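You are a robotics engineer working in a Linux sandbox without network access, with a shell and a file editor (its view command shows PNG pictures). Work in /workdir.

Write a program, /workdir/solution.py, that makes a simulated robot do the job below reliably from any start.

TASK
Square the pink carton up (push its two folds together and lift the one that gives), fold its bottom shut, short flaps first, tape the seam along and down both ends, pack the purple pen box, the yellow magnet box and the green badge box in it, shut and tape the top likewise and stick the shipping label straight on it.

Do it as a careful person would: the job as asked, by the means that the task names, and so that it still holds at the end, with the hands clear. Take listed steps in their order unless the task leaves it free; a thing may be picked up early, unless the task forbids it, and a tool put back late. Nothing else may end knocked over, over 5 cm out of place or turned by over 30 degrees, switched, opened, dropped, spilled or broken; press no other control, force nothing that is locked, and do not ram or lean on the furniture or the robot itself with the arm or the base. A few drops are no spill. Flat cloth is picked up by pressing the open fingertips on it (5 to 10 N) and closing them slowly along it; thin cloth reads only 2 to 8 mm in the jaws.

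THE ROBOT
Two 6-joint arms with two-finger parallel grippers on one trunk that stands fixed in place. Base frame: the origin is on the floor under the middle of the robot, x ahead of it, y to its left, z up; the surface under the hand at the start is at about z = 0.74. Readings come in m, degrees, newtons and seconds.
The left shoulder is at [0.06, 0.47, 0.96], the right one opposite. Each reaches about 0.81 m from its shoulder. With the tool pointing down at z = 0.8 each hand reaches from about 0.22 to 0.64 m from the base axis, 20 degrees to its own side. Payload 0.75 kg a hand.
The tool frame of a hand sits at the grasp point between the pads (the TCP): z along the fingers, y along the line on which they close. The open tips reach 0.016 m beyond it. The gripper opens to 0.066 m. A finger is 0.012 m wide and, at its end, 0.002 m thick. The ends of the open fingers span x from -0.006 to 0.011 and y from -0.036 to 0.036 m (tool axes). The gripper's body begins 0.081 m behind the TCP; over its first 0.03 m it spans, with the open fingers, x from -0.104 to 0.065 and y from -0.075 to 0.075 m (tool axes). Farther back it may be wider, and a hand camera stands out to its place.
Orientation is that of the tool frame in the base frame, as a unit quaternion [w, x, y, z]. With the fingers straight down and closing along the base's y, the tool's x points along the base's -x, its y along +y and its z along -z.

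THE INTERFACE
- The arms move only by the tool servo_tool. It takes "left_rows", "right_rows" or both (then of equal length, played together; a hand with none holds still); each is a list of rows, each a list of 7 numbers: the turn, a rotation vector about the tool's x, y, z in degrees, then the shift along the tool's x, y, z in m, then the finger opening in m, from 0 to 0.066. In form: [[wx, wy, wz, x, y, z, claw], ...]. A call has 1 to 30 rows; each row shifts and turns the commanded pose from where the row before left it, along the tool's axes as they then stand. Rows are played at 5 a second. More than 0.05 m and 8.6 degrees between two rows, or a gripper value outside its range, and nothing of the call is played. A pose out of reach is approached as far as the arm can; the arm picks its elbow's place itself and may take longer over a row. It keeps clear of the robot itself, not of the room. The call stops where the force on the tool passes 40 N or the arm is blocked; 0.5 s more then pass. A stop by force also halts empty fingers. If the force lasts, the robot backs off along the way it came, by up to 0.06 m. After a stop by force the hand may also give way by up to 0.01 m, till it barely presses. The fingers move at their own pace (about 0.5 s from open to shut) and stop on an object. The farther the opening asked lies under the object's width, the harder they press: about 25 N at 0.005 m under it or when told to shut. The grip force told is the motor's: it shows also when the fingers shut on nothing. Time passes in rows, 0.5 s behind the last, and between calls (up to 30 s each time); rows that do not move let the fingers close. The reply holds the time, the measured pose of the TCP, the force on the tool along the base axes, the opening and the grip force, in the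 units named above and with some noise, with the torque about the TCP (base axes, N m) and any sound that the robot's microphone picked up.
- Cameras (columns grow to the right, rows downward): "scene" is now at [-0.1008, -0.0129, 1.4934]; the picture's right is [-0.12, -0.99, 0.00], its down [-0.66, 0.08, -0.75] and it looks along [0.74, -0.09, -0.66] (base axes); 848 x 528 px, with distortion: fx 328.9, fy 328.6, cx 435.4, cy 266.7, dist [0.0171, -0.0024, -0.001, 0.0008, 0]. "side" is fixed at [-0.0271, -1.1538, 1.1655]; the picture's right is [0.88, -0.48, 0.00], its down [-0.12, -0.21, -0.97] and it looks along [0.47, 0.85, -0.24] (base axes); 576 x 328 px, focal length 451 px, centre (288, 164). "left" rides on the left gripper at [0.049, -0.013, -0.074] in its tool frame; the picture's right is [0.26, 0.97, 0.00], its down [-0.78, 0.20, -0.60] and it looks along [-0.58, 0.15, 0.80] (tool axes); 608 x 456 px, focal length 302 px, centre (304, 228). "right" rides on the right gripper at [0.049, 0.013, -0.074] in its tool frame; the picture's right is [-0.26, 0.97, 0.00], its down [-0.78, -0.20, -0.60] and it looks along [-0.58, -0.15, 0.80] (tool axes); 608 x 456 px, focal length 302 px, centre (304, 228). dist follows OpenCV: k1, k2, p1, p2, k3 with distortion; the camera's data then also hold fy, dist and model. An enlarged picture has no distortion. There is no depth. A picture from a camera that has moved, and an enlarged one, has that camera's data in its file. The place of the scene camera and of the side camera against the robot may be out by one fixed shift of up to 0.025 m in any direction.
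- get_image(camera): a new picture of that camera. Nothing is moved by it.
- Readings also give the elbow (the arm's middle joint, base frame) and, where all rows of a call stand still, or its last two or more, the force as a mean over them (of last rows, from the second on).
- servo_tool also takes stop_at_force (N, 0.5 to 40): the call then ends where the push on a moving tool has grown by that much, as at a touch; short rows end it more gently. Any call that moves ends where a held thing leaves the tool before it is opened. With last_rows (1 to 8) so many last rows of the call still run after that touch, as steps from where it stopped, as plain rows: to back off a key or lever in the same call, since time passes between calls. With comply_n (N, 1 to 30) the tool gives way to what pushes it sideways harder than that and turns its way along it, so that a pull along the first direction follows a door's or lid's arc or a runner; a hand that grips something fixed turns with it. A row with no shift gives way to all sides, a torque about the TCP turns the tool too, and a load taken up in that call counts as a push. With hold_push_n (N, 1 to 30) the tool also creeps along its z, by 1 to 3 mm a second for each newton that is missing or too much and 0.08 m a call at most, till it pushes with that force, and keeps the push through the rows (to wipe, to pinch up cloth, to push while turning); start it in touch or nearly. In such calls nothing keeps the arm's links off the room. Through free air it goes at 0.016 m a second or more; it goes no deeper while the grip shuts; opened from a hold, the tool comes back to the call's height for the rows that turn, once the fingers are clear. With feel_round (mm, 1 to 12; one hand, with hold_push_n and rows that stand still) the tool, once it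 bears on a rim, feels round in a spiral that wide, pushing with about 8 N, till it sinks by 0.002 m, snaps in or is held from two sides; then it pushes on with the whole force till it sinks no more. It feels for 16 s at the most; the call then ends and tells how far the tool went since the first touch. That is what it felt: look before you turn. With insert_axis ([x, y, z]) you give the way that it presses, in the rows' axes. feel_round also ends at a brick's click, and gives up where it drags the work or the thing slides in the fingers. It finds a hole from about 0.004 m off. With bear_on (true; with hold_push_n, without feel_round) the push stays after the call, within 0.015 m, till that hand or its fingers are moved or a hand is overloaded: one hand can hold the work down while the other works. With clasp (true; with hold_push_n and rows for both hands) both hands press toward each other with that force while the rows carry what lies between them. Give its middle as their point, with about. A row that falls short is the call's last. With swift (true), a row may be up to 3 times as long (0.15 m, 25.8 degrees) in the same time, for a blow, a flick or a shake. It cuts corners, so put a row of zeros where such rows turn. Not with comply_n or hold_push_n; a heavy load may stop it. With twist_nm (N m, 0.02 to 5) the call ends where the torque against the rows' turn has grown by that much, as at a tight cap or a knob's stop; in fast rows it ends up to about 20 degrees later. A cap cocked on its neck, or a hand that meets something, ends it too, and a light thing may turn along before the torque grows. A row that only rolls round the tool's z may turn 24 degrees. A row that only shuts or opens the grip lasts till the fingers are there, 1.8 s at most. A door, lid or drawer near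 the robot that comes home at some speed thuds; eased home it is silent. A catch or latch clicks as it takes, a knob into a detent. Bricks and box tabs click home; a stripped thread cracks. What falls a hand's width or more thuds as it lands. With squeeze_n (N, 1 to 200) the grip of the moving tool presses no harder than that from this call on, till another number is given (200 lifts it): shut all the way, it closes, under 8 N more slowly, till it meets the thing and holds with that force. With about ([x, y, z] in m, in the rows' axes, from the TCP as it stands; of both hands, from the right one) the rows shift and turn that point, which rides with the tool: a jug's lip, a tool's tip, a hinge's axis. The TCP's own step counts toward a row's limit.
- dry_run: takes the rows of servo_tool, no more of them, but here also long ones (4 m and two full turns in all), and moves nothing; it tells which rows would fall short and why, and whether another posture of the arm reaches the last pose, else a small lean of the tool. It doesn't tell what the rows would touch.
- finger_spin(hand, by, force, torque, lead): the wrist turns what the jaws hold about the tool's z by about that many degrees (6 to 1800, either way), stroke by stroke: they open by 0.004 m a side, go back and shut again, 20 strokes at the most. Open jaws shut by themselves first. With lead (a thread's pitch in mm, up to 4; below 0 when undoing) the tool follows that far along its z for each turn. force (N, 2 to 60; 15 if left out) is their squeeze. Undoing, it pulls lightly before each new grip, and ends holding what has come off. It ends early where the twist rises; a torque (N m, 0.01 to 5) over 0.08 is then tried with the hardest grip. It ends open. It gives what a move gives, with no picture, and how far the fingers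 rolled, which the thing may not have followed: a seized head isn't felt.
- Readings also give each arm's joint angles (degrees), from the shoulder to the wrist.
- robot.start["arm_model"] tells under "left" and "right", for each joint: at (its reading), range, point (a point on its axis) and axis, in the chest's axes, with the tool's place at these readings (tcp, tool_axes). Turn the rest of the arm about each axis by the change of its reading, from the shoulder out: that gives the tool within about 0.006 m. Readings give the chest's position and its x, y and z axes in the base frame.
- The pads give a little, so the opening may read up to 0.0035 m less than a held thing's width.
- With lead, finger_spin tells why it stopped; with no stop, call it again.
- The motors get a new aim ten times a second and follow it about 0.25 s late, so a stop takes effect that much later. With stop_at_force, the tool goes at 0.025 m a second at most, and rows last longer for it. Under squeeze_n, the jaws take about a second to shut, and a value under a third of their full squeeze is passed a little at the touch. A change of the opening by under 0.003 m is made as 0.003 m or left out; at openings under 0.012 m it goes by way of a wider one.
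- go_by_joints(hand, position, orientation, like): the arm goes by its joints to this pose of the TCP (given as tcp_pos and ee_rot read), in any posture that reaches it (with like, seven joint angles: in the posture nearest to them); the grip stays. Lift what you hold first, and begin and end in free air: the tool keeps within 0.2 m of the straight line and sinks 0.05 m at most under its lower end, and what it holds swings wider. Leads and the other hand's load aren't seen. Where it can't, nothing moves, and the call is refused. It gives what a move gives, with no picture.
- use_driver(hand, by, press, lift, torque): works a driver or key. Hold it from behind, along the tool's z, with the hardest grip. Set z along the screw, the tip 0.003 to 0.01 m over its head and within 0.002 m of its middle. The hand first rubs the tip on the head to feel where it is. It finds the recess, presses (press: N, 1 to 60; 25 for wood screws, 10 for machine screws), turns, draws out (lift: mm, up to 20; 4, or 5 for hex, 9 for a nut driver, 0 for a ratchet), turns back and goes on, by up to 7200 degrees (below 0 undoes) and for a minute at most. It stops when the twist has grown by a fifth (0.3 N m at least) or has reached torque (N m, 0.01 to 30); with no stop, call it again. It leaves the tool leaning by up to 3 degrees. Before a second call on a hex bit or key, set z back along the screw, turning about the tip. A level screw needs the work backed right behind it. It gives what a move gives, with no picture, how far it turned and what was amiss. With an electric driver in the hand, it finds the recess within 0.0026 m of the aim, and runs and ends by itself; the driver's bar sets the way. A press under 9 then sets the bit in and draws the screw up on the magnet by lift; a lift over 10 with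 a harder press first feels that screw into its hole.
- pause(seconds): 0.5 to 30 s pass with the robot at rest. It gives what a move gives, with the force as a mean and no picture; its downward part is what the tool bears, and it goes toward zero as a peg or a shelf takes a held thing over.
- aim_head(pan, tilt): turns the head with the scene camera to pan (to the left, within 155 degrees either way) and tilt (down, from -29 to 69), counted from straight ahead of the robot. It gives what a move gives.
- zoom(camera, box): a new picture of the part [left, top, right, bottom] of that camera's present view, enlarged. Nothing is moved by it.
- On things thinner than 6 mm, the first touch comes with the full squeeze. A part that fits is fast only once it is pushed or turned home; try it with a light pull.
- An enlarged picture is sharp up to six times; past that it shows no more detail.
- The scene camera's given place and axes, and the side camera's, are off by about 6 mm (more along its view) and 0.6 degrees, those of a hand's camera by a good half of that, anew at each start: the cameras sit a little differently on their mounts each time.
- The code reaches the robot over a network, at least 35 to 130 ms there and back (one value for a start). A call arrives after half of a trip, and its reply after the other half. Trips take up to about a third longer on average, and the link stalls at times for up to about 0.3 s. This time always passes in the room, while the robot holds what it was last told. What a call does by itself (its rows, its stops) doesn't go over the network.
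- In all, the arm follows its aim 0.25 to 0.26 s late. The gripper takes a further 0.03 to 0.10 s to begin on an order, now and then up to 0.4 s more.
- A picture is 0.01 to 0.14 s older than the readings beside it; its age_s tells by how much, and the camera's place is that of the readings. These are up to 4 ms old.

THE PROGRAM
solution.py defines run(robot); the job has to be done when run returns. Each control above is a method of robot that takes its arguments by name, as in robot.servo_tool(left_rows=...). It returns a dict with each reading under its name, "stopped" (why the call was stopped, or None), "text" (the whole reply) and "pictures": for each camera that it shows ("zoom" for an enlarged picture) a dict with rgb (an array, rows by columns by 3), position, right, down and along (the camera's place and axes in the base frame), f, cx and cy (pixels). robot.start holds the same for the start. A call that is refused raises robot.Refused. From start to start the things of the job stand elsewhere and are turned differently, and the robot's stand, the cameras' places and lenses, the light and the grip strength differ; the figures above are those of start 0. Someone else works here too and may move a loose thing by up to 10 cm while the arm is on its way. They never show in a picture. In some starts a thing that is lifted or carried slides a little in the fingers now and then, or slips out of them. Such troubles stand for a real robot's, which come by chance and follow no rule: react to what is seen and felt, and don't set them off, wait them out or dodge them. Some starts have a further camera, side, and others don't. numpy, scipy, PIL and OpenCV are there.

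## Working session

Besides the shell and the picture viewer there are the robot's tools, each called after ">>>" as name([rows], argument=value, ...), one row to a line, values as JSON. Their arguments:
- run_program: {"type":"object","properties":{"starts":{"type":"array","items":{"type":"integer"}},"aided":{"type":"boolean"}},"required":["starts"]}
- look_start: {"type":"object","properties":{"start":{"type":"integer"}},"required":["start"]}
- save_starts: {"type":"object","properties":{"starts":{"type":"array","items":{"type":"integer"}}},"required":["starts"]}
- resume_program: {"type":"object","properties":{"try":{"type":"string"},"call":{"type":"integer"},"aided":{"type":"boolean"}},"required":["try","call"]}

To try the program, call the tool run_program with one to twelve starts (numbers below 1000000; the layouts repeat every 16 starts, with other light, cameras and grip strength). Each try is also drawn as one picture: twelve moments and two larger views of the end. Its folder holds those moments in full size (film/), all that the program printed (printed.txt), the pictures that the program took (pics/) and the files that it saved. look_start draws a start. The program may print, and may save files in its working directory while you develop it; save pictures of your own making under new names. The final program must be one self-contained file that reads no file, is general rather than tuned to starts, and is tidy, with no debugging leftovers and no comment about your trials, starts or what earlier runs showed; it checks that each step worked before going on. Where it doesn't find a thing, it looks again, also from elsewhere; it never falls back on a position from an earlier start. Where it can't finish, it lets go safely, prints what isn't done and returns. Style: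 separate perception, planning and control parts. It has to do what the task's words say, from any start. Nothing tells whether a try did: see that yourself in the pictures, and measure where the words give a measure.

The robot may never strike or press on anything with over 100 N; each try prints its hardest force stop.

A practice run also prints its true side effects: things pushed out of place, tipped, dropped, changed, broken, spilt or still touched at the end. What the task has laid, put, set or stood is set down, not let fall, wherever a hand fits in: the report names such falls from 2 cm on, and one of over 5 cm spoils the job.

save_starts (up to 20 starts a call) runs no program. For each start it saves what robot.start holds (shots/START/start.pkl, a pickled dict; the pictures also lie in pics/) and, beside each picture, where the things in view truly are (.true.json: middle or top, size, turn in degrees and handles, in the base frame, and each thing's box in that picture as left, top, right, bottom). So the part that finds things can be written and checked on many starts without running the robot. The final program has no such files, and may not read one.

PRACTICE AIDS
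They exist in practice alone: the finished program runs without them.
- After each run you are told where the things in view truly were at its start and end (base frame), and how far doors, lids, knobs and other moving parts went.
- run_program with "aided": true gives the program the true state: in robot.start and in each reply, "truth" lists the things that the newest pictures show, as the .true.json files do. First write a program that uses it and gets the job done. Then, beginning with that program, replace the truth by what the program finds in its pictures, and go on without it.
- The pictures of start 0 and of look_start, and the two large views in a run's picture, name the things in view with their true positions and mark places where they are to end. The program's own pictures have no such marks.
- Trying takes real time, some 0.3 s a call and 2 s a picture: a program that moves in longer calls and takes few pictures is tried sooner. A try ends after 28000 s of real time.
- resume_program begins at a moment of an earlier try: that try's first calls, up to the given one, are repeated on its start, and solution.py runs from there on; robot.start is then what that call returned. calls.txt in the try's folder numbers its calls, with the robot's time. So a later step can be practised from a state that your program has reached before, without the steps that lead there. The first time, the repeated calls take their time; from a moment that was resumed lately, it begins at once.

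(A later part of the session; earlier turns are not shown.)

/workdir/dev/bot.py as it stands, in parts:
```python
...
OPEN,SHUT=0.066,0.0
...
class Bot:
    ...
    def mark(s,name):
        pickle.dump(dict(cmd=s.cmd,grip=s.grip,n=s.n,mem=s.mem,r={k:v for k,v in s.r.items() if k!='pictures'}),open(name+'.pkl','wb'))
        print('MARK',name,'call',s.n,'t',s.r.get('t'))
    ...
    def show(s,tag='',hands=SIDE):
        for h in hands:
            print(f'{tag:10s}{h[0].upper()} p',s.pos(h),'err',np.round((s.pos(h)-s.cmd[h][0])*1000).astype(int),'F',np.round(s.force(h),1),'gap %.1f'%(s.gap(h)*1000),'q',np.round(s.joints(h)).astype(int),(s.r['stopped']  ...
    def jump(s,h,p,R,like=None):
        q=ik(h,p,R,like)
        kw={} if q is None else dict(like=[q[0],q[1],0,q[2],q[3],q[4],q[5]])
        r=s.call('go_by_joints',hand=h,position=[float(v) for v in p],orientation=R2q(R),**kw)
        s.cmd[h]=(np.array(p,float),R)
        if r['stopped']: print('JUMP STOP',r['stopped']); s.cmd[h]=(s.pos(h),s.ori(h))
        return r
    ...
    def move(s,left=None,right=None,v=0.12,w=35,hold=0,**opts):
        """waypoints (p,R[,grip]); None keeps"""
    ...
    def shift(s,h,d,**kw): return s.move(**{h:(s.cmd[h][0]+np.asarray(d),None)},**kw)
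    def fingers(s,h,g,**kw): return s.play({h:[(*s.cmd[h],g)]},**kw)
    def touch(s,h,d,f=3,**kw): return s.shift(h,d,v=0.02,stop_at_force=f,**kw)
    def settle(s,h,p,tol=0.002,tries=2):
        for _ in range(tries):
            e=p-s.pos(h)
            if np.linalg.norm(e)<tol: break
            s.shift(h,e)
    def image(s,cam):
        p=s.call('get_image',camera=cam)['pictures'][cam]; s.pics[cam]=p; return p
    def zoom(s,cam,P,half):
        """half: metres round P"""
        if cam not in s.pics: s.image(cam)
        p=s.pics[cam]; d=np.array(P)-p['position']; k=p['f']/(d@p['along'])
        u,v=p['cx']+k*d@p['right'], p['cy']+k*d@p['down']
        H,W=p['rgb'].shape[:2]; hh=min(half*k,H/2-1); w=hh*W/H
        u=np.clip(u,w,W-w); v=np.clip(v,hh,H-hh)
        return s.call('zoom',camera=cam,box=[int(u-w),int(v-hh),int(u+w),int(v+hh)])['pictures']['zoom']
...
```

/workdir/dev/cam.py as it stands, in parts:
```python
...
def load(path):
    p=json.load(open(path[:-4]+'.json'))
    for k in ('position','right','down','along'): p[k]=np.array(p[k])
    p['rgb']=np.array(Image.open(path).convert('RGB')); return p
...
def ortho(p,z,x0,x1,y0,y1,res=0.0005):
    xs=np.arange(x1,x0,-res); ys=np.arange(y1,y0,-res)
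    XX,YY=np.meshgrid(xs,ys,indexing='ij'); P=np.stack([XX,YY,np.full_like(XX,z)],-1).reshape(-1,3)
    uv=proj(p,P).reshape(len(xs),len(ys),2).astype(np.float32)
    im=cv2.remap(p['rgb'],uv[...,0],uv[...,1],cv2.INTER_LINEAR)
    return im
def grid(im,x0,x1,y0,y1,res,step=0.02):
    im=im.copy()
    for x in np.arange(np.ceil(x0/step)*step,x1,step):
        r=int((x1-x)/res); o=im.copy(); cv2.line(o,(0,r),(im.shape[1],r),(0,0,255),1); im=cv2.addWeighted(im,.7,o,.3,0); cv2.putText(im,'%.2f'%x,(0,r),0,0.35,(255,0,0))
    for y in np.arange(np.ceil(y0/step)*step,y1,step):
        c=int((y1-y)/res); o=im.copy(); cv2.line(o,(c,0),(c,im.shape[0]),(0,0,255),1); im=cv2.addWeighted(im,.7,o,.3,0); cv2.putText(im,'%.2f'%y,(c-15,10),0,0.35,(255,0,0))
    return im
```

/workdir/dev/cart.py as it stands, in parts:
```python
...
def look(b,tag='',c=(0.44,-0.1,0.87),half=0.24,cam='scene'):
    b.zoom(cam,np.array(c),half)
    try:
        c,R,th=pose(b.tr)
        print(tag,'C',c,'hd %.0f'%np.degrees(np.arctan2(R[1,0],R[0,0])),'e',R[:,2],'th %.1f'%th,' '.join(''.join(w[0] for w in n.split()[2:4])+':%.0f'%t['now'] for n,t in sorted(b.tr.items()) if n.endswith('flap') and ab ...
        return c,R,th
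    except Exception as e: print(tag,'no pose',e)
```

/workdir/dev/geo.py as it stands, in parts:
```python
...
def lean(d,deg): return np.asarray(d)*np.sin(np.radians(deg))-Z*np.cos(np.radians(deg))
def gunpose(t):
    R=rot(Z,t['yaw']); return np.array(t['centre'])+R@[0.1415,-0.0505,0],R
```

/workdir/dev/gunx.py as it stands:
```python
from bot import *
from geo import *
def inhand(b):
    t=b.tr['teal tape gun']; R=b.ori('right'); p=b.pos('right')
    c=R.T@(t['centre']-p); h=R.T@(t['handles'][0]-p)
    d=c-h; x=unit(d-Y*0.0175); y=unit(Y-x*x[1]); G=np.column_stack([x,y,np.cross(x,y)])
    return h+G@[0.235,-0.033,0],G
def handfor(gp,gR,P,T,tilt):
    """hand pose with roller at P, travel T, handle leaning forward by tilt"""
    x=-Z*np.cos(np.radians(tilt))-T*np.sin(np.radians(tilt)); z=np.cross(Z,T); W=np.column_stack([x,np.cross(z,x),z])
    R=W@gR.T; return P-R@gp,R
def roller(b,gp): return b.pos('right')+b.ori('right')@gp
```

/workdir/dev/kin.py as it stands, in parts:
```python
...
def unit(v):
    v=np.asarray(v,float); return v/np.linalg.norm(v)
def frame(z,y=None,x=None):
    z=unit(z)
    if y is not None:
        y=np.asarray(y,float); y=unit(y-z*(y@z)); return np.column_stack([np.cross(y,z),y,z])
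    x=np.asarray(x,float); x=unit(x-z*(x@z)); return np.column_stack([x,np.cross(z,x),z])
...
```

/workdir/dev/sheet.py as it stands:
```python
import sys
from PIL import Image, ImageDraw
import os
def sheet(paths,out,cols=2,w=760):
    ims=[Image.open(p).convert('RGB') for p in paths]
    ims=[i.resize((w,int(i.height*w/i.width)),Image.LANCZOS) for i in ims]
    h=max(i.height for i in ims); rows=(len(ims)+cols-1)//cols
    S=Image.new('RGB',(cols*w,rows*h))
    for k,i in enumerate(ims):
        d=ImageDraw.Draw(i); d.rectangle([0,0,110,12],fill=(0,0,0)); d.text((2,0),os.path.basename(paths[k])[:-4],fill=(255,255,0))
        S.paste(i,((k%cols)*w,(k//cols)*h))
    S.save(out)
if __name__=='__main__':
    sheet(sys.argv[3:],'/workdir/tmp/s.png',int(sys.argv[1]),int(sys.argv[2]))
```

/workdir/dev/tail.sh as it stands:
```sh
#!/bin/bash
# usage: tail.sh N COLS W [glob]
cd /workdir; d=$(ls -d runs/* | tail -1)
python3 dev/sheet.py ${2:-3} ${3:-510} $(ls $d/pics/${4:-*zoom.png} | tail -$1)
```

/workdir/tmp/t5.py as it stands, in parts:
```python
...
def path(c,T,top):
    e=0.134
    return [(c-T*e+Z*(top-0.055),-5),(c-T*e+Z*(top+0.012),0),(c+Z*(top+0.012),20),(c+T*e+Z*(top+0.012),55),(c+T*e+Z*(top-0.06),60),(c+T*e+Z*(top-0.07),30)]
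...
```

>>> resume_program(try="033_start11", call=87, aided=true)

```text
start 11: the program ran to its end; ended at 230 s after 31 calls; force stops 0; side effects: order carton back bottom is still touched; picture: runs/034_start11/film.png
truly, at the start (base frame, m): pink carton middle [0.461, -0.084, 0.742], turned -97.0 degrees; purple pen box middle [0.489, 0.245, 0.755], turned -160.0 degrees; pink carton inside top [0.417, -0.079, 0.828], turned -97.0 degrees; yellow magnet box middle [0.353, 0.112, 0.756], turned 101.0 degrees; green badge box middle [0.497, 0.152, 0.758], turned 174.0 degrees; shipping label middle [0.648, 0.115, 0.815], turned -118.0 degrees; pink carton front bottom flap middle [0.368, -0.073, 0.742], turned to 0.0 degrees (shut 90.0, open 0.0); pink carton left bottom flap middle [0.376, -0.038, 0.749], turned to 0.0 degrees (shut 90.0, open 0.0); pink carton back bottom flap middle [0.347, -0.241, 0.752], turned to 0.0 degrees (shut 90.0, open 0.0); pink carton left wall middle [0.466, -0.05, 0.749], turned to 2.0 degrees (shut 90.0, open 0.0); pink carton back wall middle [0.44, -0.253, 0.752], turned to 178.0 degrees (shut 90.0, open 0.0); pink carton left top flap middle [0.555, -0.061, 0.749], turned to 0.0 degrees (shut 90.0, open 0.0); pink carton front top flap middle [0.554, -0.096, 0.742], turned to 0.0 degrees (shut 90.0, open 0.0); pink carton back top flap middle [0.533, -0.265, 0.752], turned to 0.0 degrees (shut 90.0, open 0.0)
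truly, at the end (base frame, m): pink carton middle [0.421, -0.19, 0.876], turned -3.0 degrees; purple pen box middle [0.489, 0.245, 0.755], turned -160.0 degrees; pink carton inside top [0.425, -0.103, 0.921], turned -3.0 degrees; yellow magnet box middle [0.352, 0.118, 0.756], turned 103.0 degrees; green badge box middle [0.481, 0.143, 0.758], turned 173.0 degrees; shipping label middle [0.648, 0.115, 0.815], turned -118.0 degrees; pink carton back bottom flap middle [0.434, -0.052, 0.952], turned to 55.6 degrees (shut 90.0, open 0.0); pink carton front bottom flap middle [0.423, -0.155, 0.952], turned to 54.1 degrees (shut 90.0, open 0.0); pink carton back wall middle [0.436, -0.017, 0.876], turned to 92.3 degrees (shut 90.0, open 0.0); pink carton left bottom flap middle [0.35, -0.101, 0.923], turned to 90.0 degrees (shut 90.0, open 0.0); pink carton right bottom flap middle [0.507, -0.106, 0.923], turned to 90.0 degrees (shut 90.0, open 0.0); pink carton left wall middle [0.307, -0.097, 0.876], turned to 87.7 degrees (shut 90.0, open 0.0); pink carton right wall middle [0.55, -0.109, 0.876], turned to 87.7 degrees (shut 90.0, open 0.0); pink carton back top flap middle [0.436, -0.018, 0.783], turned to 1.2 degrees (shut 90.0, open 0.0); pink carton front top flap middle [0.421, -0.19, 0.783], turned to 0.2 degrees (shut 90.0, open 0.0); pink carton left top flap middle [0.308, -0.097, 0.787], turned to 1.2 degrees (shut 90.0, open 0.0)
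truly, parts that move: pink carton front bottom flap turns from 90 (shut) to 0 (open) degrees: 0 at the start, -0.9 to 90.3 on the way, 54.1 at the end; pink carton left bottom flap turns from 90 (shut) to 0 (open) degrees: 0 at the start, 0 to 146 on the way, 90 at the end; pink carton back bottom flap turns from 90 (shut) to 0 (open) degrees: 0 at the start, -0.1 to 90.3 on the way, 55.6 at the end; pink carton left wall turns from 90 (shut) to 0 (open) degrees: 2 at the start, 2 to 88 on the way, 87.7 at the end; pink carton back wall turns from 90 (shut) to 0 (open) degrees: 178 at the start, 92 to 178 on the way, 92.3 at the end; pink carton left top flap turns from 90 (shut) to 0 (open) degrees: 0 at the start, 0 to 1.3 on the way, 1.2 at the end; pink carton front top flap turns from 90 (shut) to 0 (open) degrees: 0 at the start, -0.6 to 1.1 on the way, 0.2 at the end; pink carton back top flap turns from 90 (shut) to 0 (open) degrees: 0 at the start, 0 to 1.3 on the way, 1.2 at the end
start C [ 0.436 -0.091  0.876] hd -92 e [0.002 0.    1.   ] th 87.9 lb:89 rb:88
[ 52.91   24.43   66.429   0.     89.14  144.523] [ 52.91   24.43   66.429   0.     89.14  -35.477]
at        R p [ 0.35  -0.089  0.996] err [  1  -1 -16] F [3.5 4.2 0.3] gap 50.0 q [ 53  26  65   0  91 144] 
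pinch     R p [ 0.349 -0.09   0.997] err [  1  -2 -15] F [1.5 1.8 0.1] gap 2.4 q [ 53  26  66   0  91 144] 
pinch C [ 0.436 -0.095  0.877] hd -93 e [0.002 0.002 1.   ] th 87.7 lb:89 rb:88
yawed     R p [ 0.427 -0.18   1.01 ] err [ -3  -3 -10] F [-3.  -2.7 -1.5] gap 2.4 q [38 23 67  0 91 38] 
yawed C [ 0.425 -0.101  0.884] hd -3 e [0.026 0.066 0.997] th 87.7 lb:89 rb:88
off C [ 0.428 -0.101  0.876] hd -2 e [0. 0. 1.] th 87.7 lb:89 rb:88
MARK prelong call 103 t 155.5
a20       L p [ 0.448 -0.01   0.995] err [ 17  17 -12] F [-2.1  8.4  1.4] gap 59.8 q [  37   32   80   81   50 -102] 
a20       R p [ 0.432 -0.191  0.993] err [  7 -16  -8] F [-2.7 -7.5  2.1] gap 59.5 q [  15   13  113   83   63 -120] 
a20 C [ 0.428 -0.101  0.876] hd -2 e [0. 0. 1.] th 87.7 bb:14 fb:18 lb:89 rb:88
a45       L p [ 0.451 -0.03   0.984] err [20 17 -4] F [-1.4  9.6  5.9] gap 59.8 q [ 40  36  71  64  48 -85] 
a45       R p [ 0.435 -0.172  0.981] err [  9 -17  -2] F [-1.6 -7.6  5.6] gap 59.8 q [  19   13  108   73   56 -110] 
a45 C [ 0.428 -0.103  0.876] hd -2 e [-0.  0.  1.] th 87.7 bb:36 fb:44 lb:89 rb:89
a70       L p [ 0.449 -0.043  0.975] err [18 11  6] F [0.9 3.2 8.8] gap 59.5 q [ 42  38  65  51  49 -73] 
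a70       R p [ 0.435 -0.158  0.965] err [  9 -10   2] F [ 0.5 -2.8  7.3] gap 59.8 q [  23   14  105   64   52 -102] 
a70 C [ 0.428 -0.103  0.876] hd -2 e [-0.  0.  1.] th 87.7 bb:56 fb:68 lb:89 rb:89
a90       L p [ 0.444 -0.045  0.959] err [14  7  8] F [2.9 0.2 9.4] gap 59.5 q [ 43  39  63  47  49 -70] 
a90       R p [ 0.427 -0.151  0.949] err [ 1 -1  4] F [-0.  -0.2  7.5] gap 59.5 q [ 25  16 105  60  50 -99] 
a90 C [ 0.428 -0.101  0.876] hd -2 e [0. 0. 1.] th 87.7 bb:79 fb:90 lb:90 rb:90
MARK long90 call 111 t 162.7
rel C [ 0.428 -0.102  0.876] hd -2 e [ 0. -0.  1.] th 87.7 bb:57 fb:53 lb:89 rb:89
rel C [ 0.429 -0.103  0.876] hd -3 e [0. 0. 1.] th 87.7 bb:56 fb:54 lb:90 rb:90
MARK long call 118 t 230.4
```

```bash
cd /workdir; dev/tail.sh 9
```

```text
(no output)
```

View /workdir/tmp/s.png

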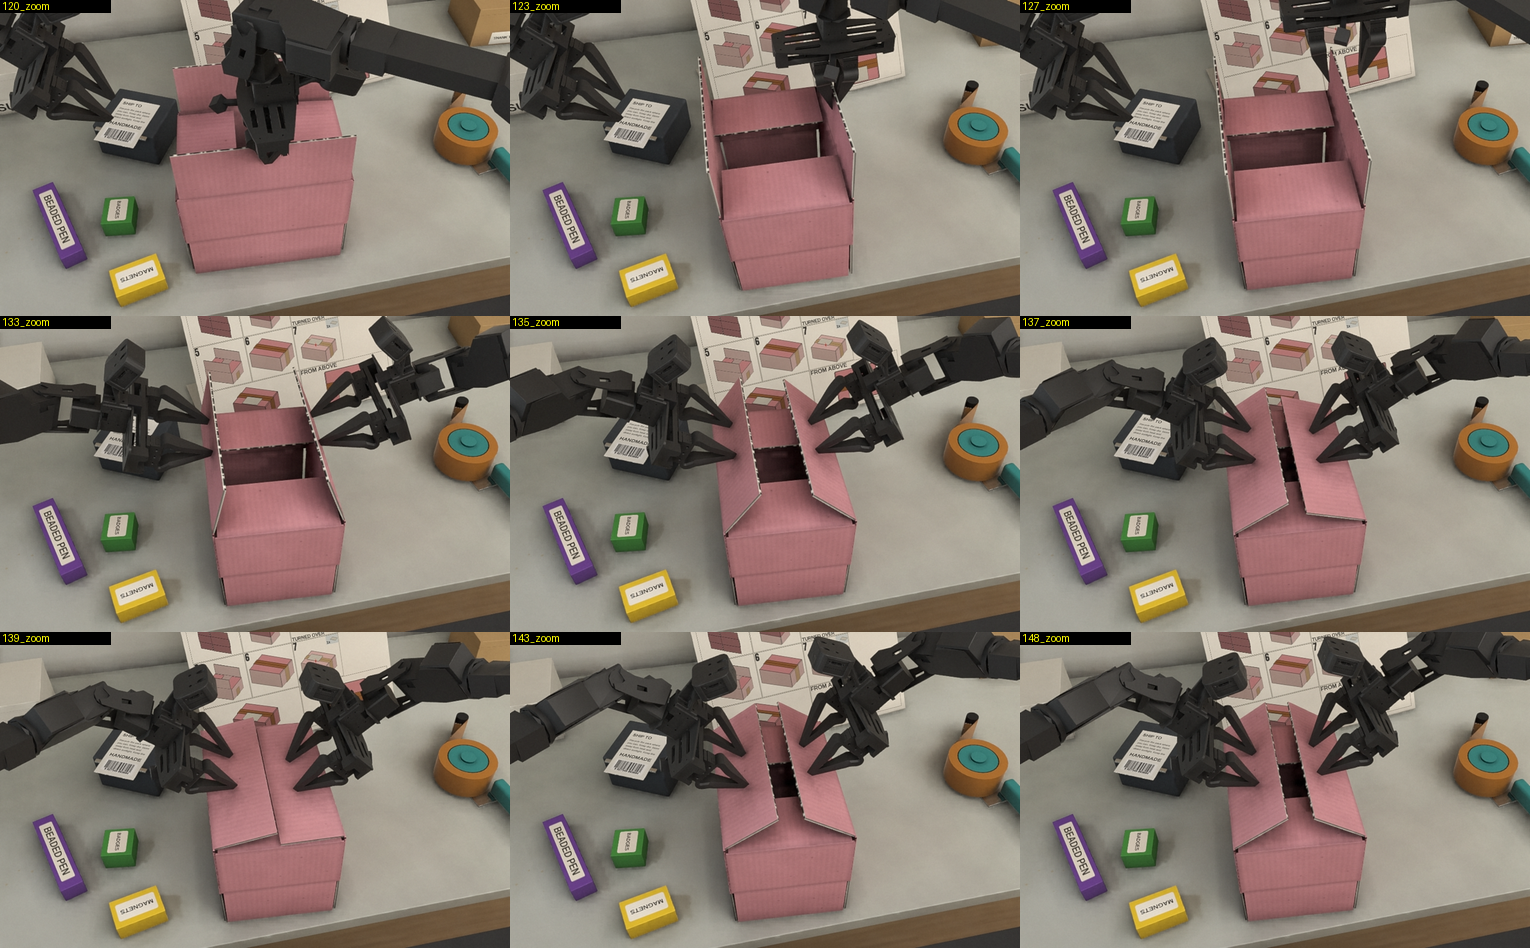

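```bash
cd /workdir
cat > solution.py <<'EOF'
import sys; sys.path.insert(0,'/workdir/dev')
from cart import *
from gunx import *
def run(robot):
    b=Bot(robot,'/workdir/runs/034_start11/long.pkl')
    b.image('scene'); c,Rc,th=look(b,'start')
    u=unit(Rc[:,0]*[1,1,0]); a=np.cross(Z,u)
    b.move(left=(b.cmd['left'][0]+Z*0.05+a*0.02,None),right=(b.cmd['right'][0]+Z*0.05-a*0.1,None))
    R=frame(lean(rot(Z,-30)@u,45),x=-Z); tip=c-u*0.07+Z*0.054
    b.move(left=[(tip-R[:,2]*0.016+Z*0.08,R,OPEN),(tip-R[:,2]*0.016+Z*0.003,R)],v=0.06,hold=2); b.show('straddle',['left']); look(b,'straddle')
    b.jump('right',np.array([0.36,-0.40,0.95]),frame(-Z,x=-X))
    b.zoom('scene',(0.5,-0.5,0.77),0.15); P,G=gunpose(b.tr['teal tape gun']); print('gun',P,G[:,0]); b.mem['gun']=(P,G)
    H=P+G@[-0.199,0.033,0]; R=frame(-Z,x=-G[:,0])
    b.move(right=[(H+Z*0.08,R,0.052),(H+Z*0.02,R)],hold=1); b.settle('right',H+Z*0.02)
    b.touch('right',-Z*0.04,4); b.show('touch',['right']); b.shift('right',Z*0.008); b.fingers('right',SHUT); b.show('grip',['right']); b.zoom('scene',H,0.12)
    b.mark('gripped')
    b.shift('right',Z*0.08,v=0.05,hold=3); b.show('lift',['right']); b.zoom('scene',H+Z*0.05,0.15); gp,gR=inhand(b); print(gp,gR[:,0])
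    b.shift('right',Z*0.08,v=0.05,hold=3); b.show('lift',['right']); b.zoom('scene',H+Z*0.1,0.15); gp,gR=inhand(b); print(gp,gR[:,0])
EOF
```

```text
(no output)
```

>>> resume_program(try="034_start11", call=118, aided=true)

```text
start 11: the program crashed; ended at 239 s after 7 calls; force stops 0; side effects: order carton back bottom is still touched; order carton front bottom is still touched; picture: runs/035_start11/film.png
truly, at the start (base frame, m): pink carton middle [0.461, -0.084, 0.742], turned -97.0 degrees; purple pen box middle [0.489, 0.245, 0.755], turned -160.0 degrees; pink carton inside top [0.417, -0.079, 0.828], turned -97.0 degrees; yellow magnet box middle [0.353, 0.112, 0.756], turned 101.0 degrees; green badge box middle [0.497, 0.152, 0.758], turned 174.0 degrees; shipping label middle [0.648, 0.115, 0.815], turned -118.0 degrees; pink carton front bottom flap middle [0.368, -0.073, 0.742], turned to 0.0 degrees (shut 90.0, open 0.0); pink carton left bottom flap middle [0.376, -0.038, 0.749], turned to 0.0 degrees (shut 90.0, open 0.0); pink carton back bottom flap middle [0.347, -0.241, 0.752], turned to 0.0 degrees (shut 90.0, open 0.0); pink carton left wall middle [0.466, -0.05, 0.749], turned to 2.0 degrees (shut 90.0, open 0.0); pink carton back wall middle [0.44, -0.253, 0.752], turned to 178.0 degrees (shut 90.0, open 0.0); pink carton left top flap middle [0.555, -0.061, 0.749], turned to 0.0 degrees (shut 90.0, open 0.0); pink carton front top flap middle [0.554, -0.096, 0.742], turned to 0.0 degrees (shut 90.0, open 0.0); pink carton back top flap middle [0.533, -0.265, 0.752], turned to 0.0 degrees (shut 90.0, open 0.0)
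truly, at the end (base frame, m): pink carton middle [0.421, -0.188, 0.876], turned -3.0 degrees; purple pen box middle [0.489, 0.245, 0.755], turned -160.0 degrees; pink carton inside top [0.425, -0.101, 0.921], turned -3.0 degrees; yellow magnet box middle [0.352, 0.118, 0.756], turned 103.0 degrees; green badge box middle [0.481, 0.143, 0.758], turned 173.0 degrees; shipping label middle [0.648, 0.115, 0.815], turned -118.0 degrees; pink carton left bottom flap middle [0.35, -0.099, 0.923], turned to 89.6 degrees (shut 90.0, open 0.0); pink carton left wall middle [0.307, -0.095, 0.876], turned to 87.7 degrees (shut 90.0, open 0.0); pink carton front bottom flap middle [0.423, -0.145, 0.931], turned to 85.0 degrees (shut 90.0, open 0.0); pink carton back bottom flap middle [0.434, -0.058, 0.933], turned to 82.0 degrees (shut 90.0, open 0.0); pink carton back wall middle [0.436, -0.015, 0.876], turned to 92.3 degrees (shut 90.0, open 0.0); pink carton right bottom flap middle [0.507, -0.104, 0.923], turned to 89.8 degrees (shut 90.0, open 0.0); pink carton left top flap middle [0.308, -0.095, 0.787], turned to 1.2 degrees (shut 90.0, open 0.0); pink carton front top flap middle [0.421, -0.188, 0.783], turned to -0.5 degrees (shut 90.0, open 0.0); pink carton back top flap middle [0.436, -0.017, 0.783], turned to 2.4 degrees (shut 90.0, open 0.0); pink carton right wall middle [0.55, -0.107, 0.876], turned to 87.7 degrees (shut 90.0, open 0.0)
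truly, parts that move: pink carton front bottom flap turns from 90 (shut) to 0 (open) degrees: 0 at the start, -0.9 to 90.3 on the way, 85 at the end; pink carton left bottom flap turns from 90 (shut) to 0 (open) degrees: 0 at the start, 0 to 90 on the way, 89.6 at the end; pink carton back bottom flap turns from 90 (shut) to 0 (open) degrees: 0 at the start, -0.1 to 90.3 on the way, 82 at the end; pink carton left wall turns from 90 (shut) to 0 (open) degrees: 2 at the start, 2 to 87.9 on the way, 87.7 at the end; pink carton back wall turns from 90 (shut) to 0 (open) degrees: 178 at the start, 92.1 to 178 on the way, 92.3 at the end; pink carton left top flap turns from 90 (shut) to 0 (open) degrees: 0 at the start, 0 to 1.3 on the way, 1.2 at the end; pink carton front top flap turns from 90 (shut) to 0 (open) degrees: 0 at the start, -0.6 to 1.1 on the way, -0.5 at the end; pink carton back top flap turns from 90 (shut) to 0 (open) degrees: 0 at the start, 0 to 2.4 on the way, 2.4 at the end
start C [ 0.429 -0.103  0.876] hd -3 e [0. 0. 1.] th 87.7 bb:56 fb:54 lb:90 rb:90
straddle  L p [ 0.35  -0.096  0.952] err [ 0 -2  7] F [ 0.  -2.   7.7] gap 65.8 q [ 71  36  68 -39  43  59] 
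straddle C [ 0.429 -0.101  0.876] hd -3 e [ 0. -0.  1.] th 87.7 bb:82 bt:2 fb:85 lb:90 rb:90
Traceback (most recent call last):
  File "solution.py", line 12, in run
    b.zoom('scene',(0.5,-0.5,0.77),0.15); P,G=gunpose(b.tr['teal tape gun']); print('gun',P,G[:,0]); b.mem['gun']=(P,G)
                                                      ~~~~^^^^^^^^^^^^^^^^^
KeyError: 'teal tape gun'
```

```bash
cd /workdir; dev/tail.sh 5
```

```text
(no output)
```

View /workdir/tmp/s.png

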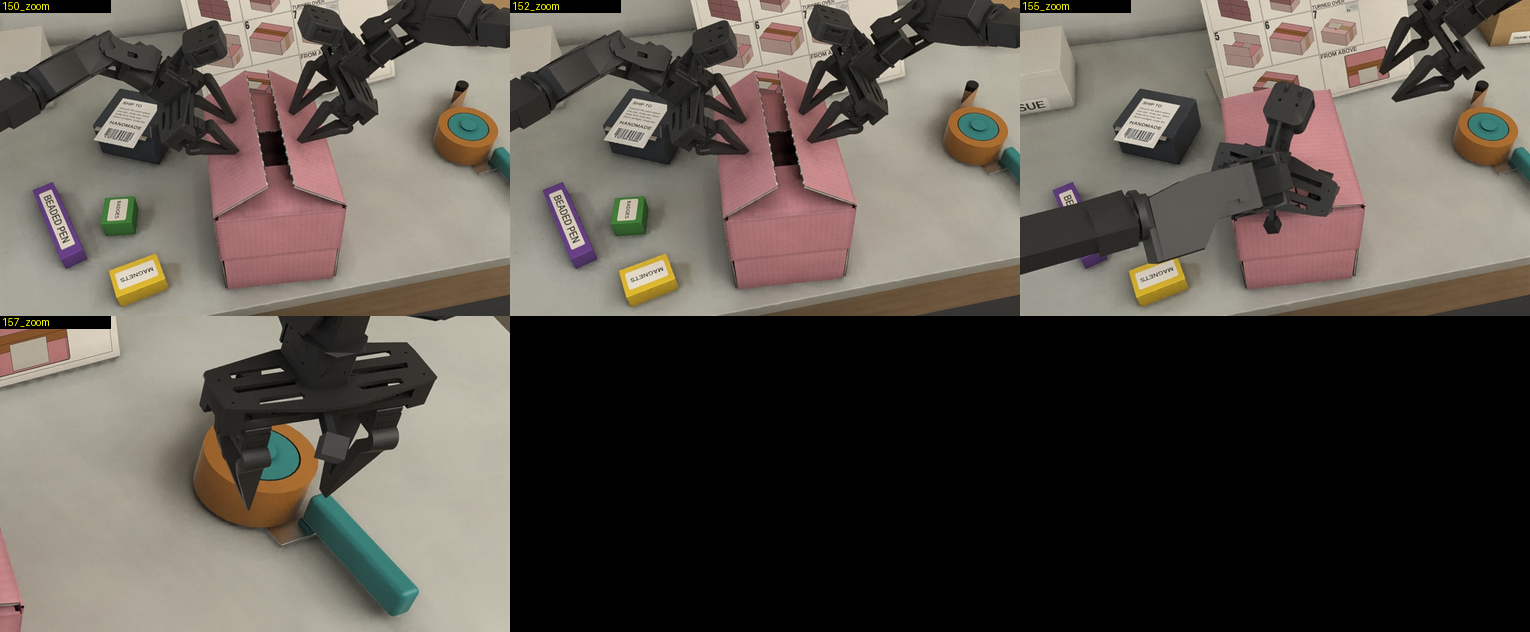

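```bash
cd /workdir; grep -l "tape gun" runs/03*/pics/*.json shots/*/pics/*.json | head; python3 - <<'EOF'
s=open('solution.py').read()
s=s.replace("""    b.jump('right',np.array([0.36,-0.40,0.95]),frame(-Z,x=-X))
    b.zoom('scene',(0.5,-0.5,0.77),0.15); P,G""","""    b.zoom('scene',(0.5,-0.5,0.77),0.2); print(list(b.tr)); b.jump('right',np.array([0.36,-0.40,0.95]),frame(-Z,x=-X))
    P,G""").replace("(tip-R[:,2]*0.016+Z*0.003,R)","(tip-R[:,2]*0.016-Z*0.002,R)")
open('solution.py','w').write(s)
EOF
```

```text
shots/10/pics/000_left.true.json
shots/10/pics/000_right.true.json
shots/10/pics/000_scene.true.json
shots/10/pics/000_side.true.json
shots/7/pics/000_left.true.json
shots/7/pics/000_right.true.json
shots/7/pics/000_scene.true.json
shots/7/pics/000_side.true.json
```

>>> resume_program(try="034_start11", call=118, aided=true)

```text
start 11: the program crashed; ended at 239 s after 7 calls; force stops 0; side effects: order carton back bottom is still touched; order carton front bottom is still touched; picture: runs/036_start11/film.png
truly, at the start (base frame, m): pink carton middle [0.461, -0.084, 0.742], turned -97.0 degrees; purple pen box middle [0.489, 0.245, 0.755], turned -160.0 degrees; pink carton inside top [0.417, -0.079, 0.828], turned -97.0 degrees; yellow magnet box middle [0.353, 0.112, 0.756], turned 101.0 degrees; green badge box middle [0.497, 0.152, 0.758], turned 174.0 degrees; shipping label middle [0.648, 0.115, 0.815], turned -118.0 degrees; pink carton front bottom flap middle [0.368, -0.073, 0.742], turned to 0.0 degrees (shut 90.0, open 0.0); pink carton left bottom flap middle [0.376, -0.038, 0.749], turned to 0.0 degrees (shut 90.0, open 0.0); pink carton back bottom flap middle [0.347, -0.241, 0.752], turned to 0.0 degrees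 (shut 90.0, open 0.0); pink carton left wall middle [0.466, -0.05, 0.749], turned to 2.0 degrees (shut 90.0, open 0.0); pink carton back wall middle [0.44, -0.253, 0.752], turned to 178.0 degrees (shut 90.0, open 0.0); pink carton left top flap middle [0.555, -0.061, 0.749], turned to 0.0 degrees (shut 90.0, open 0.0); pink carton front top flap middle [0.554, -0.096, 0.742], turned to 0.0 degrees (shut 90.0, open 0.0); pink carton back top flap middle [0.533, -0.265, 0.752], turned to 0.0 degrees (shut 90.0, open 0.0)
truly, at the end (base frame, m): pink carton middle [0.421, -0.188, 0.876], turned -3.0 degrees; purple pen box middle [0.489, 0.245, 0.755], turned -160.0 degrees; pink carton inside top [0.425, -0.102, 0.921], turned -3.0 degrees; yellow magnet box middle [0.352, 0.118, 0.756], turned 103.0 degrees; green badge box middle [0.481, 0.143, 0.758], turned 173.0 degrees; shipping label middle [0.648, 0.115, 0.815], turned -118.0 degrees; pink carton left bottom flap middle [0.35, -0.099, 0.923], turned to 89.7 degrees (shut 90.0, open 0.0); pink carton left wall middle [0.307, -0.096, 0.876], turned to 87.7 degrees (shut 90.0, open 0.0); pink carton front bottom flap middle [0.423, -0.145, 0.928], turned to 88.8 degrees (shut 90.0, open 0.0); pink carton back bottom flap middle [0.434, -0.058, 0.93], turned to 85.8 degrees (shut 90.0, open 0.0); pink carton back wall middle [0.436, -0.015, 0.876], turned to 92.3 degrees (shut 90.0, open 0.0); pink carton right bottom flap middle [0.507, -0.104, 0.923], turned to 89.6 degrees (shut 90.0, open 0.0); pink carton left top flap middle [0.308, -0.096, 0.787], turned to 1.2 degrees (shut 90.0, open 0.0); pink carton front top flap middle [0.421, -0.189, 0.783], turned to -0.4 degrees (shut 90.0, open 0.0); pink carton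 back top flap middle [0.436, -0.017, 0.783], turned to 2.2 degrees (shut 90.0, open 0.0); pink carton right wall middle [0.55, -0.108, 0.876], turned to 87.7 degrees (shut 90.0, open 0.0)
truly, parts that move: pink carton front bottom flap turns from 90 (shut) to 0 (open) degrees: 0 at the start, 0 to 88.8 on the way, 88.8 at the end; pink carton left bottom flap turns from 90 (shut) to 0 (open) degrees: 0 at the start, 0 to 90 on the way, 89.7 at the end; pink carton back bottom flap turns from 90 (shut) to 0 (open) degrees: 0 at the start, 0 to 85.8 on the way, 85.8 at the end; pink carton left wall turns from 90 (shut) to 0 (open) degrees: 2 at the start, 2 to 87.7 on the way, 87.7 at the end; pink carton back wall turns from 90 (shut) to 0 (open) degrees: 178 at the start, 92.3 to 178 on the way, 92.3 at the end; pink carton left top flap turns from 90 (shut) to 0 (open) degrees: 0 at the start, 0 to 1.2 on the way, 1.2 at the end; pink carton front top flap turns from 90 (shut) to 0 (open) degrees: 0 at the start, -0.4 to 0.2 on the way, -0.4 at the end; pink carton back top flap turns from 90 (shut) to 0 (open) degrees: 0 at the start, 0 to 2.2 on the way, 2.2 at the end
start C [ 0.429 -0.103  0.876] hd -3 e [0. 0. 1.] th 87.7 bb:56 fb:54 lb:90 rb:90
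straddle  L p [ 0.349 -0.097  0.949] err [ 0 -3  9] F [ 0.3 -2.   8.2] gap 65.8 q [ 71  36  69 -40  42  60] 
straddle C [ 0.429 -0.102  0.876] hd -3 e [ 0. -0.  1.] th 87.7 bb:85 bt:2 fb:88 lb:90 rb:90
['pink carton', 'purple pen box', 'pink carton inside', 'yellow magnet box', 'green badge box', 'shipping label', 'pink carton left bottom flap', 'pink carton left wall', 'pink carton front bottom flap', 'pink carton back bottom flap', 'pink carton back wall', 'pink carton right bottom flap', 'pink carton left top flap', 'pink carton front top flap', 'pink carton back top flap', 'pink carton right wall']
Traceback (most recent call last):
  File "solution.py", line 12, in run
    P,G=gunpose(b.tr['teal tape gun']); print('gun',P,G[:,0]); b.mem['gun']=(P,G)
                ~~~~^^^^^^^^^^^^^^^^^
KeyError: 'teal tape gun'
```

```bash
cd /workdir; dev/tail.sh 4 2 600
```

```text
(no output)
```

View /workdir/tmp/s.png

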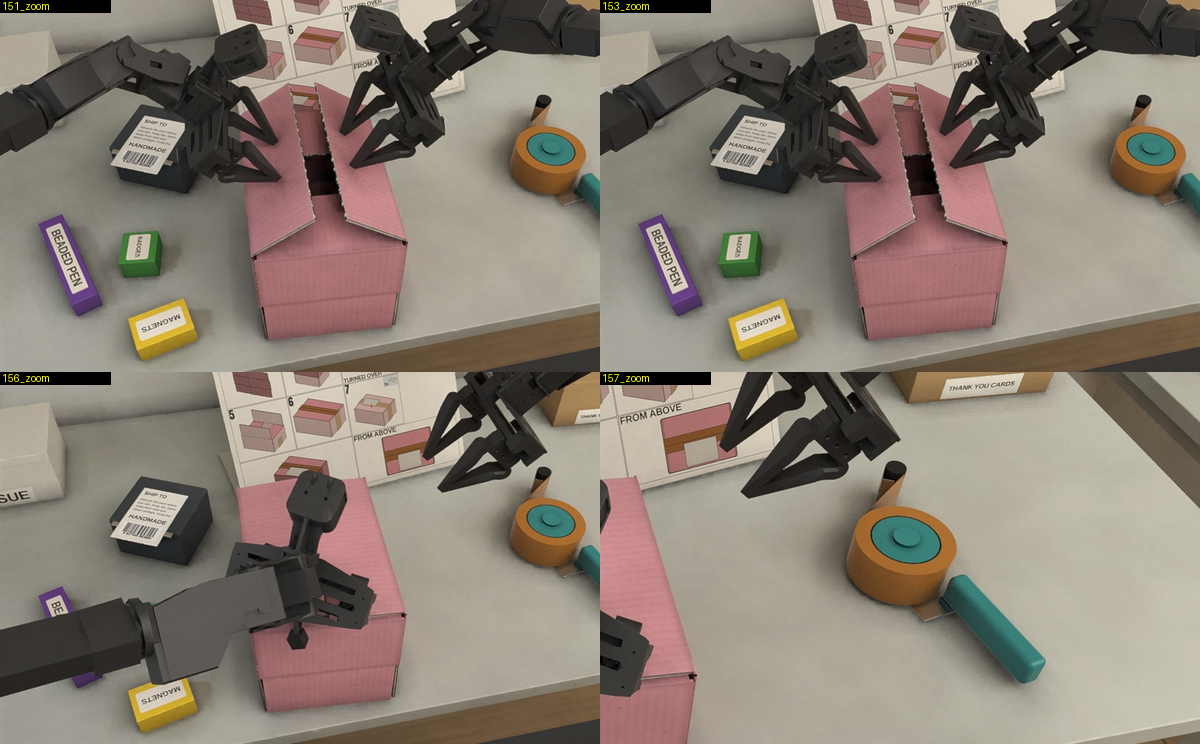

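```bash
cd /workdir; ls runs/036_start11/pics; cat > tmp/t6.py <<'EOF'
import sys; sys.path.insert(0,'/workdir/dev')
from cam import *
from geo import *
p=load('runs/036_start11/pics/157_zoom.png')
print({k:v for k,v in p.items() if k!='rgb'})
a=grid(ortho(p,0.79,0.3,0.7,-0.65,-0.35,0.0006),0.3,0.7,-0.65,-0.35,0.0006)
p=load('runs/036_start11/pics/156_zoom.png')
b=grid(ortho(p,0.776,0.3,0.7,0.0,0.3,0.0006),0.3,0.7,0.0,0.3,0.0006)
Image.fromarray(np.hstack([b,a])).save('tmp/s.png')
EOF
python3 tmp/t6.py; grep -h -o '"name": "teal tape gun"[^}]*}' shots/7/pics/000_scene.true.json shots/10/pics/000_scene.true.json; python3 -c "
import json
for i in (7,10):
  for t in json.load(open(f'shots/{i}/pics/000_scene.true.json'))['things']:
    if 'gun' in t['name']: print(t)"
```

```text
151_zoom.json
151_zoom.png
152_scene.json
152_scene.png
153_zoom.json
153_zoom.png
156_zoom.json
156_zoom.png
157_zoom.json
157_zoom.png
{'position': array([-0.1097, -0.0206,  1.4821]), 'right': array([-0.2065, -0.9784,  0.    ]), 'down': array([-0.7261,  0.1533, -0.6703]), 'along': array([ 0.6559, -0.1384, -0.7421]), 'f': 1311.3, 'cx': -23.1, 'cy': 316.6, 'age_s': 0.09}
"name": "teal tape gun", "centre": [0.494, -0.516, 0.769], "size": [0.307, 0.125, 0.058], "yaw": 10.0, "tilt": 0, "foot_top_z": [0.74, 0.798], "handles": [[0.405, -0.549, 0.769]], "box": [580, 276, 659, 370]}
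"name": "teal tape gun", "centre": [0.494, -0.516, 0.769], "size": [0.307, 0.125, 0.058], "yaw": 10.0, "tilt": 0, "foot_top_z": [0.74, 0.798], "handles": [[0.405, -0.549, 0.769]], "box": [601, 195, 676, 290]}
{'name': 'teal tape gun', 'centre': [0.494, -0.516, 0.769], 'size': [0.307, 0.125, 0.058], 'yaw': 10.0, 'tilt': 0, 'foot_top_z': [0.74, 0.798], 'handles': [[0.405, -0.549, 0.769]], 'box': [580, 276, 659, 370]}
{'name': 'teal tape gun', 'centre': [0.494, -0.516, 0.769], 'size': [0.307, 0.125, 0.058], 'yaw': 10.0, 'tilt': 0, 'foot_top_z': [0.74, 0.798], 'handles': [[0.405, -0.549, 0.769]], 'box': [601, 195, 676, 290]}
```

View /workdir/tmp/s.png

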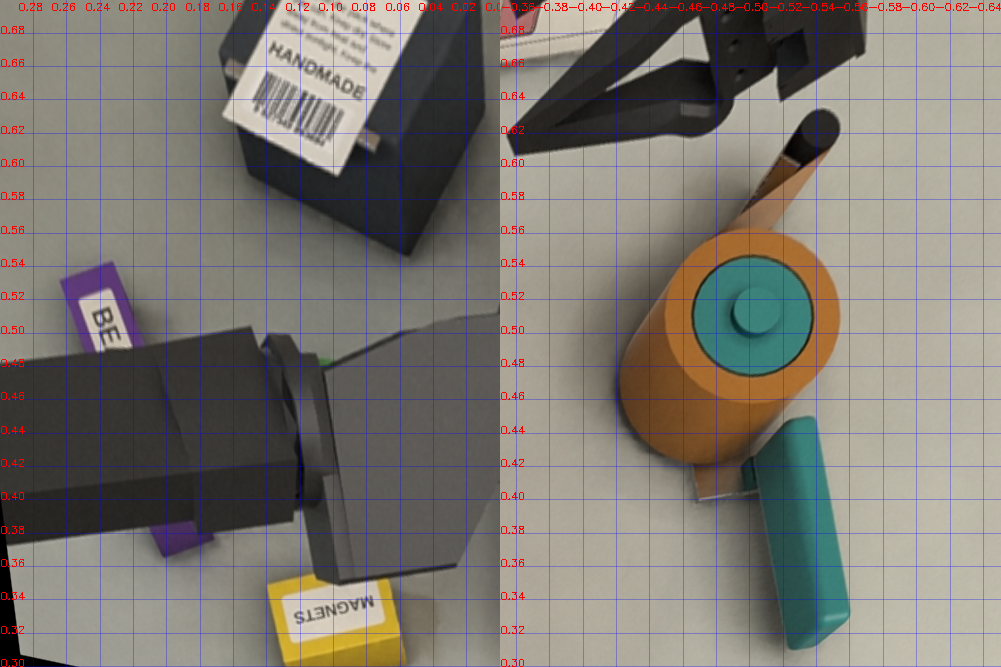

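```bash
cd /workdir; python3 - <<'EOF'
s=open('solution.py').read()
s=s.replace("b.zoom('scene',(0.5,-0.5,0.77),0.2); print(list(b.tr)); ","").replace("P,G=gunpose(b.tr['teal tape gun']);","P,G=GUN_P,GUN_R;").replace("gp,gR=inhand(b); print(gp,gR[:,0])","print([t for n,t in b.tr.items() if 'gun' in n])").replace("-Z*0.002,R)","-Z*0.006,R)")
open('solution.py','w').write(s)
EOF
```

```text
(no output)
```

>>> resume_program(try="034_start11", call=118, aided=true)

```text
start 11: the program ran to its end; ended at 254 s after 17 calls; force stops 0; side effects: order carton back bottom is still touched; order carton front bottom is still touched; order gun is still touched; picture: runs/037_start11/film.png
truly, at the start (base frame, m): pink carton middle [0.461, -0.084, 0.742], turned -97.0 degrees; purple pen box middle [0.489, 0.245, 0.755], turned -160.0 degrees; pink carton inside top [0.417, -0.079, 0.828], turned -97.0 degrees; yellow magnet box middle [0.353, 0.112, 0.756], turned 101.0 degrees; green badge box middle [0.497, 0.152, 0.758], turned 174.0 degrees; shipping label middle [0.648, 0.115, 0.815], turned -118.0 degrees; pink carton front bottom flap middle [0.368, -0.073, 0.742], turned to 0.0 degrees (shut 90.0, open 0.0); pink carton left bottom flap middle [0.376, -0.038, 0.749], turned to 0.0 degrees (shut 90.0, open 0.0); pink carton back bottom flap middle [0.347, -0.241, 0.752], turned to 0.0 degrees (shut 90.0, open 0.0); pink carton left wall middle [0.466, -0.05, 0.749], turned to 2.0 degrees (shut 90.0, open 0.0); pink carton back wall middle [0.44, -0.253, 0.752], turned to 178.0 degrees (shut 90.0, open 0.0); pink carton left top flap middle [0.555, -0.061, 0.749], turned to 0.0 degrees (shut 90.0, open 0.0); pink carton front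 top flap middle [0.554, -0.096, 0.742], turned to 0.0 degrees (shut 90.0, open 0.0); pink carton back top flap middle [0.533, -0.265, 0.752], turned to 0.0 degrees (shut 90.0, open 0.0)
truly, at the end (base frame, m): pink carton middle [0.421, -0.191, 0.876], turned -3.0 degrees; purple pen box middle [0.489, 0.245, 0.755], turned -160.0 degrees; pink carton inside top [0.425, -0.104, 0.921], turned -3.0 degrees; yellow magnet box middle [0.352, 0.118, 0.756], turned 103.0 degrees; green badge box middle [0.481, 0.143, 0.758], turned 173.0 degrees; shipping label middle [0.648, 0.115, 0.815], turned -118.0 degrees; pink carton left bottom flap middle [0.35, -0.102, 0.923], turned to 90.0 degrees (shut 90.0, open 0.0); pink carton left wall middle [0.307, -0.098, 0.876], turned to 87.7 degrees (shut 90.0, open 0.0); pink carton front bottom flap middle [0.423, -0.148, 0.93], turned to 85.7 degrees (shut 90.0, open 0.0); teal tape gun middle [0.487, -0.518, 0.876], turned 9.0 degrees; pink carton back bottom flap middle [0.434, -0.061, 0.932], turned to 83.2 degrees (shut 90.0, open 0.0); pink carton back wall middle [0.436, -0.018, 0.876], turned to 92.3 degrees (shut 90.0, open 0.0); pink carton right bottom flap middle [0.507, -0.107, 0.923], turned to 90.0 degrees (shut 90.0, open 0.0); pink carton left top flap middle [0.308, -0.098, 0.787], turned to 1.2 degrees (shut 90.0, open 0.0); pink carton front top flap middle [0.421, -0.19, 0.783], turned to 1.3 degrees (shut 90.0, open 0.0); pink carton back top flap middle [0.436, -0.018, 0.783], turned to 0.5 degrees (shut 90.0, open 0.0)
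truly, parts that move: pink carton front bottom flap turns from 90 (shut) to 0 (open) degrees: 0 at the start, 0 to 90.3 on the way, 85.7 at the end; pink carton left bottom flap turns from 90 (shut) to 0 (open) degrees: 0 at the start, 0 to 90 on the way, 90 at the end; pink carton back bottom flap turns from 90 (shut) to 0 (open) degrees: 0 at the start, 0 to 87.5 on the way, 83.2 at the end; pink carton left wall turns from 90 (shut) to 0 (open) degrees: 2 at the start, 2 to 87.7 on the way, 87.7 at the end; pink carton back wall turns from 90 (shut) to 0 (open) degrees: 178 at the start, 92.3 to 178 on the way, 92.3 at the end; pink carton left top flap turns from 90 (shut) to 0 (open) degrees: 0 at the start, 0 to 1.2 on the way, 1.2 at the end; pink carton front top flap turns from 90 (shut) to 0 (open) degrees: 0 at the start, 0 to 1.3 on the way, 1.3 at the end; pink carton back top flap turns from 90 (shut) to 0 (open) degrees: 0 at the start, 0 to 1.8 on the way, 0.5 at the end
start C [ 0.429 -0.103  0.876] hd -3 e [0. 0. 1.] th 87.7 bb:56 fb:54 lb:90 rb:90
straddle  L p [ 0.35  -0.097  0.946] err [ 0 -4 11] F [-0.8 -0.6 10. ] gap 65.8 q [ 71  37  69 -40  42  60] 
straddle C [ 0.429 -0.102  0.876] hd -3 e [ 0. -0.  1.] th 87.7 bb:87 fb:90 lb:90 rb:90
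gun [ 0.642 -0.541  0.769] [0.985 0.174 0.   ]
touch     R p [ 0.438 -0.544  0.757] err [0 0 0] F [-0.1  0.4  2.4] gap 51.8 q [-11  30 111   0  40 -21] stopped in row 10 (right hand): the force on the tool changed by as much as was asked; the
grip      R p [ 0.435 -0.544  0.759] err [-3  0 -6] F [ 1.6  0.2 -0.6] gap 21.7 q [-11  30 111   0  41 -21] 
MARK gripped call 131 t 248.0
lift      R p [ 0.431 -0.544  0.833] err [ -7   0 -12] F [-0.1  0.4 -5. ] gap 21.7 q [-11  20 110   0  54 -22] 
[{'name': 'teal tape gun', 'centre': [0.491, -0.516, 0.817], 'size': [0.307, 0.125, 0.058], 'yaw': 9.0, 'tilt': 22, 'foot_top_z': [0.729, 0.904], 'handles': [[0.408, -0.546, 0.852]]}]
lift      R p [ 0.433 -0.544  0.91 ] err [ -5  -1 -15] F [ 0.3  0.  -6.2] gap 21.7 q [-11  12 104   0  68 -22] 
[{'name': 'teal tape gun', 'centre': [0.487, -0.518, 0.876], 'size': [0.307, 0.125, 0.058], 'yaw': 9.0, 'tilt': 39, 'foot_top_z': [0.753, 0.998], 'handles': [[0.418, -0.546, 0.936]]}]
```

```bash
cd /workdir; dev/tail.sh 3 3 510
```

```text
(no output)
```

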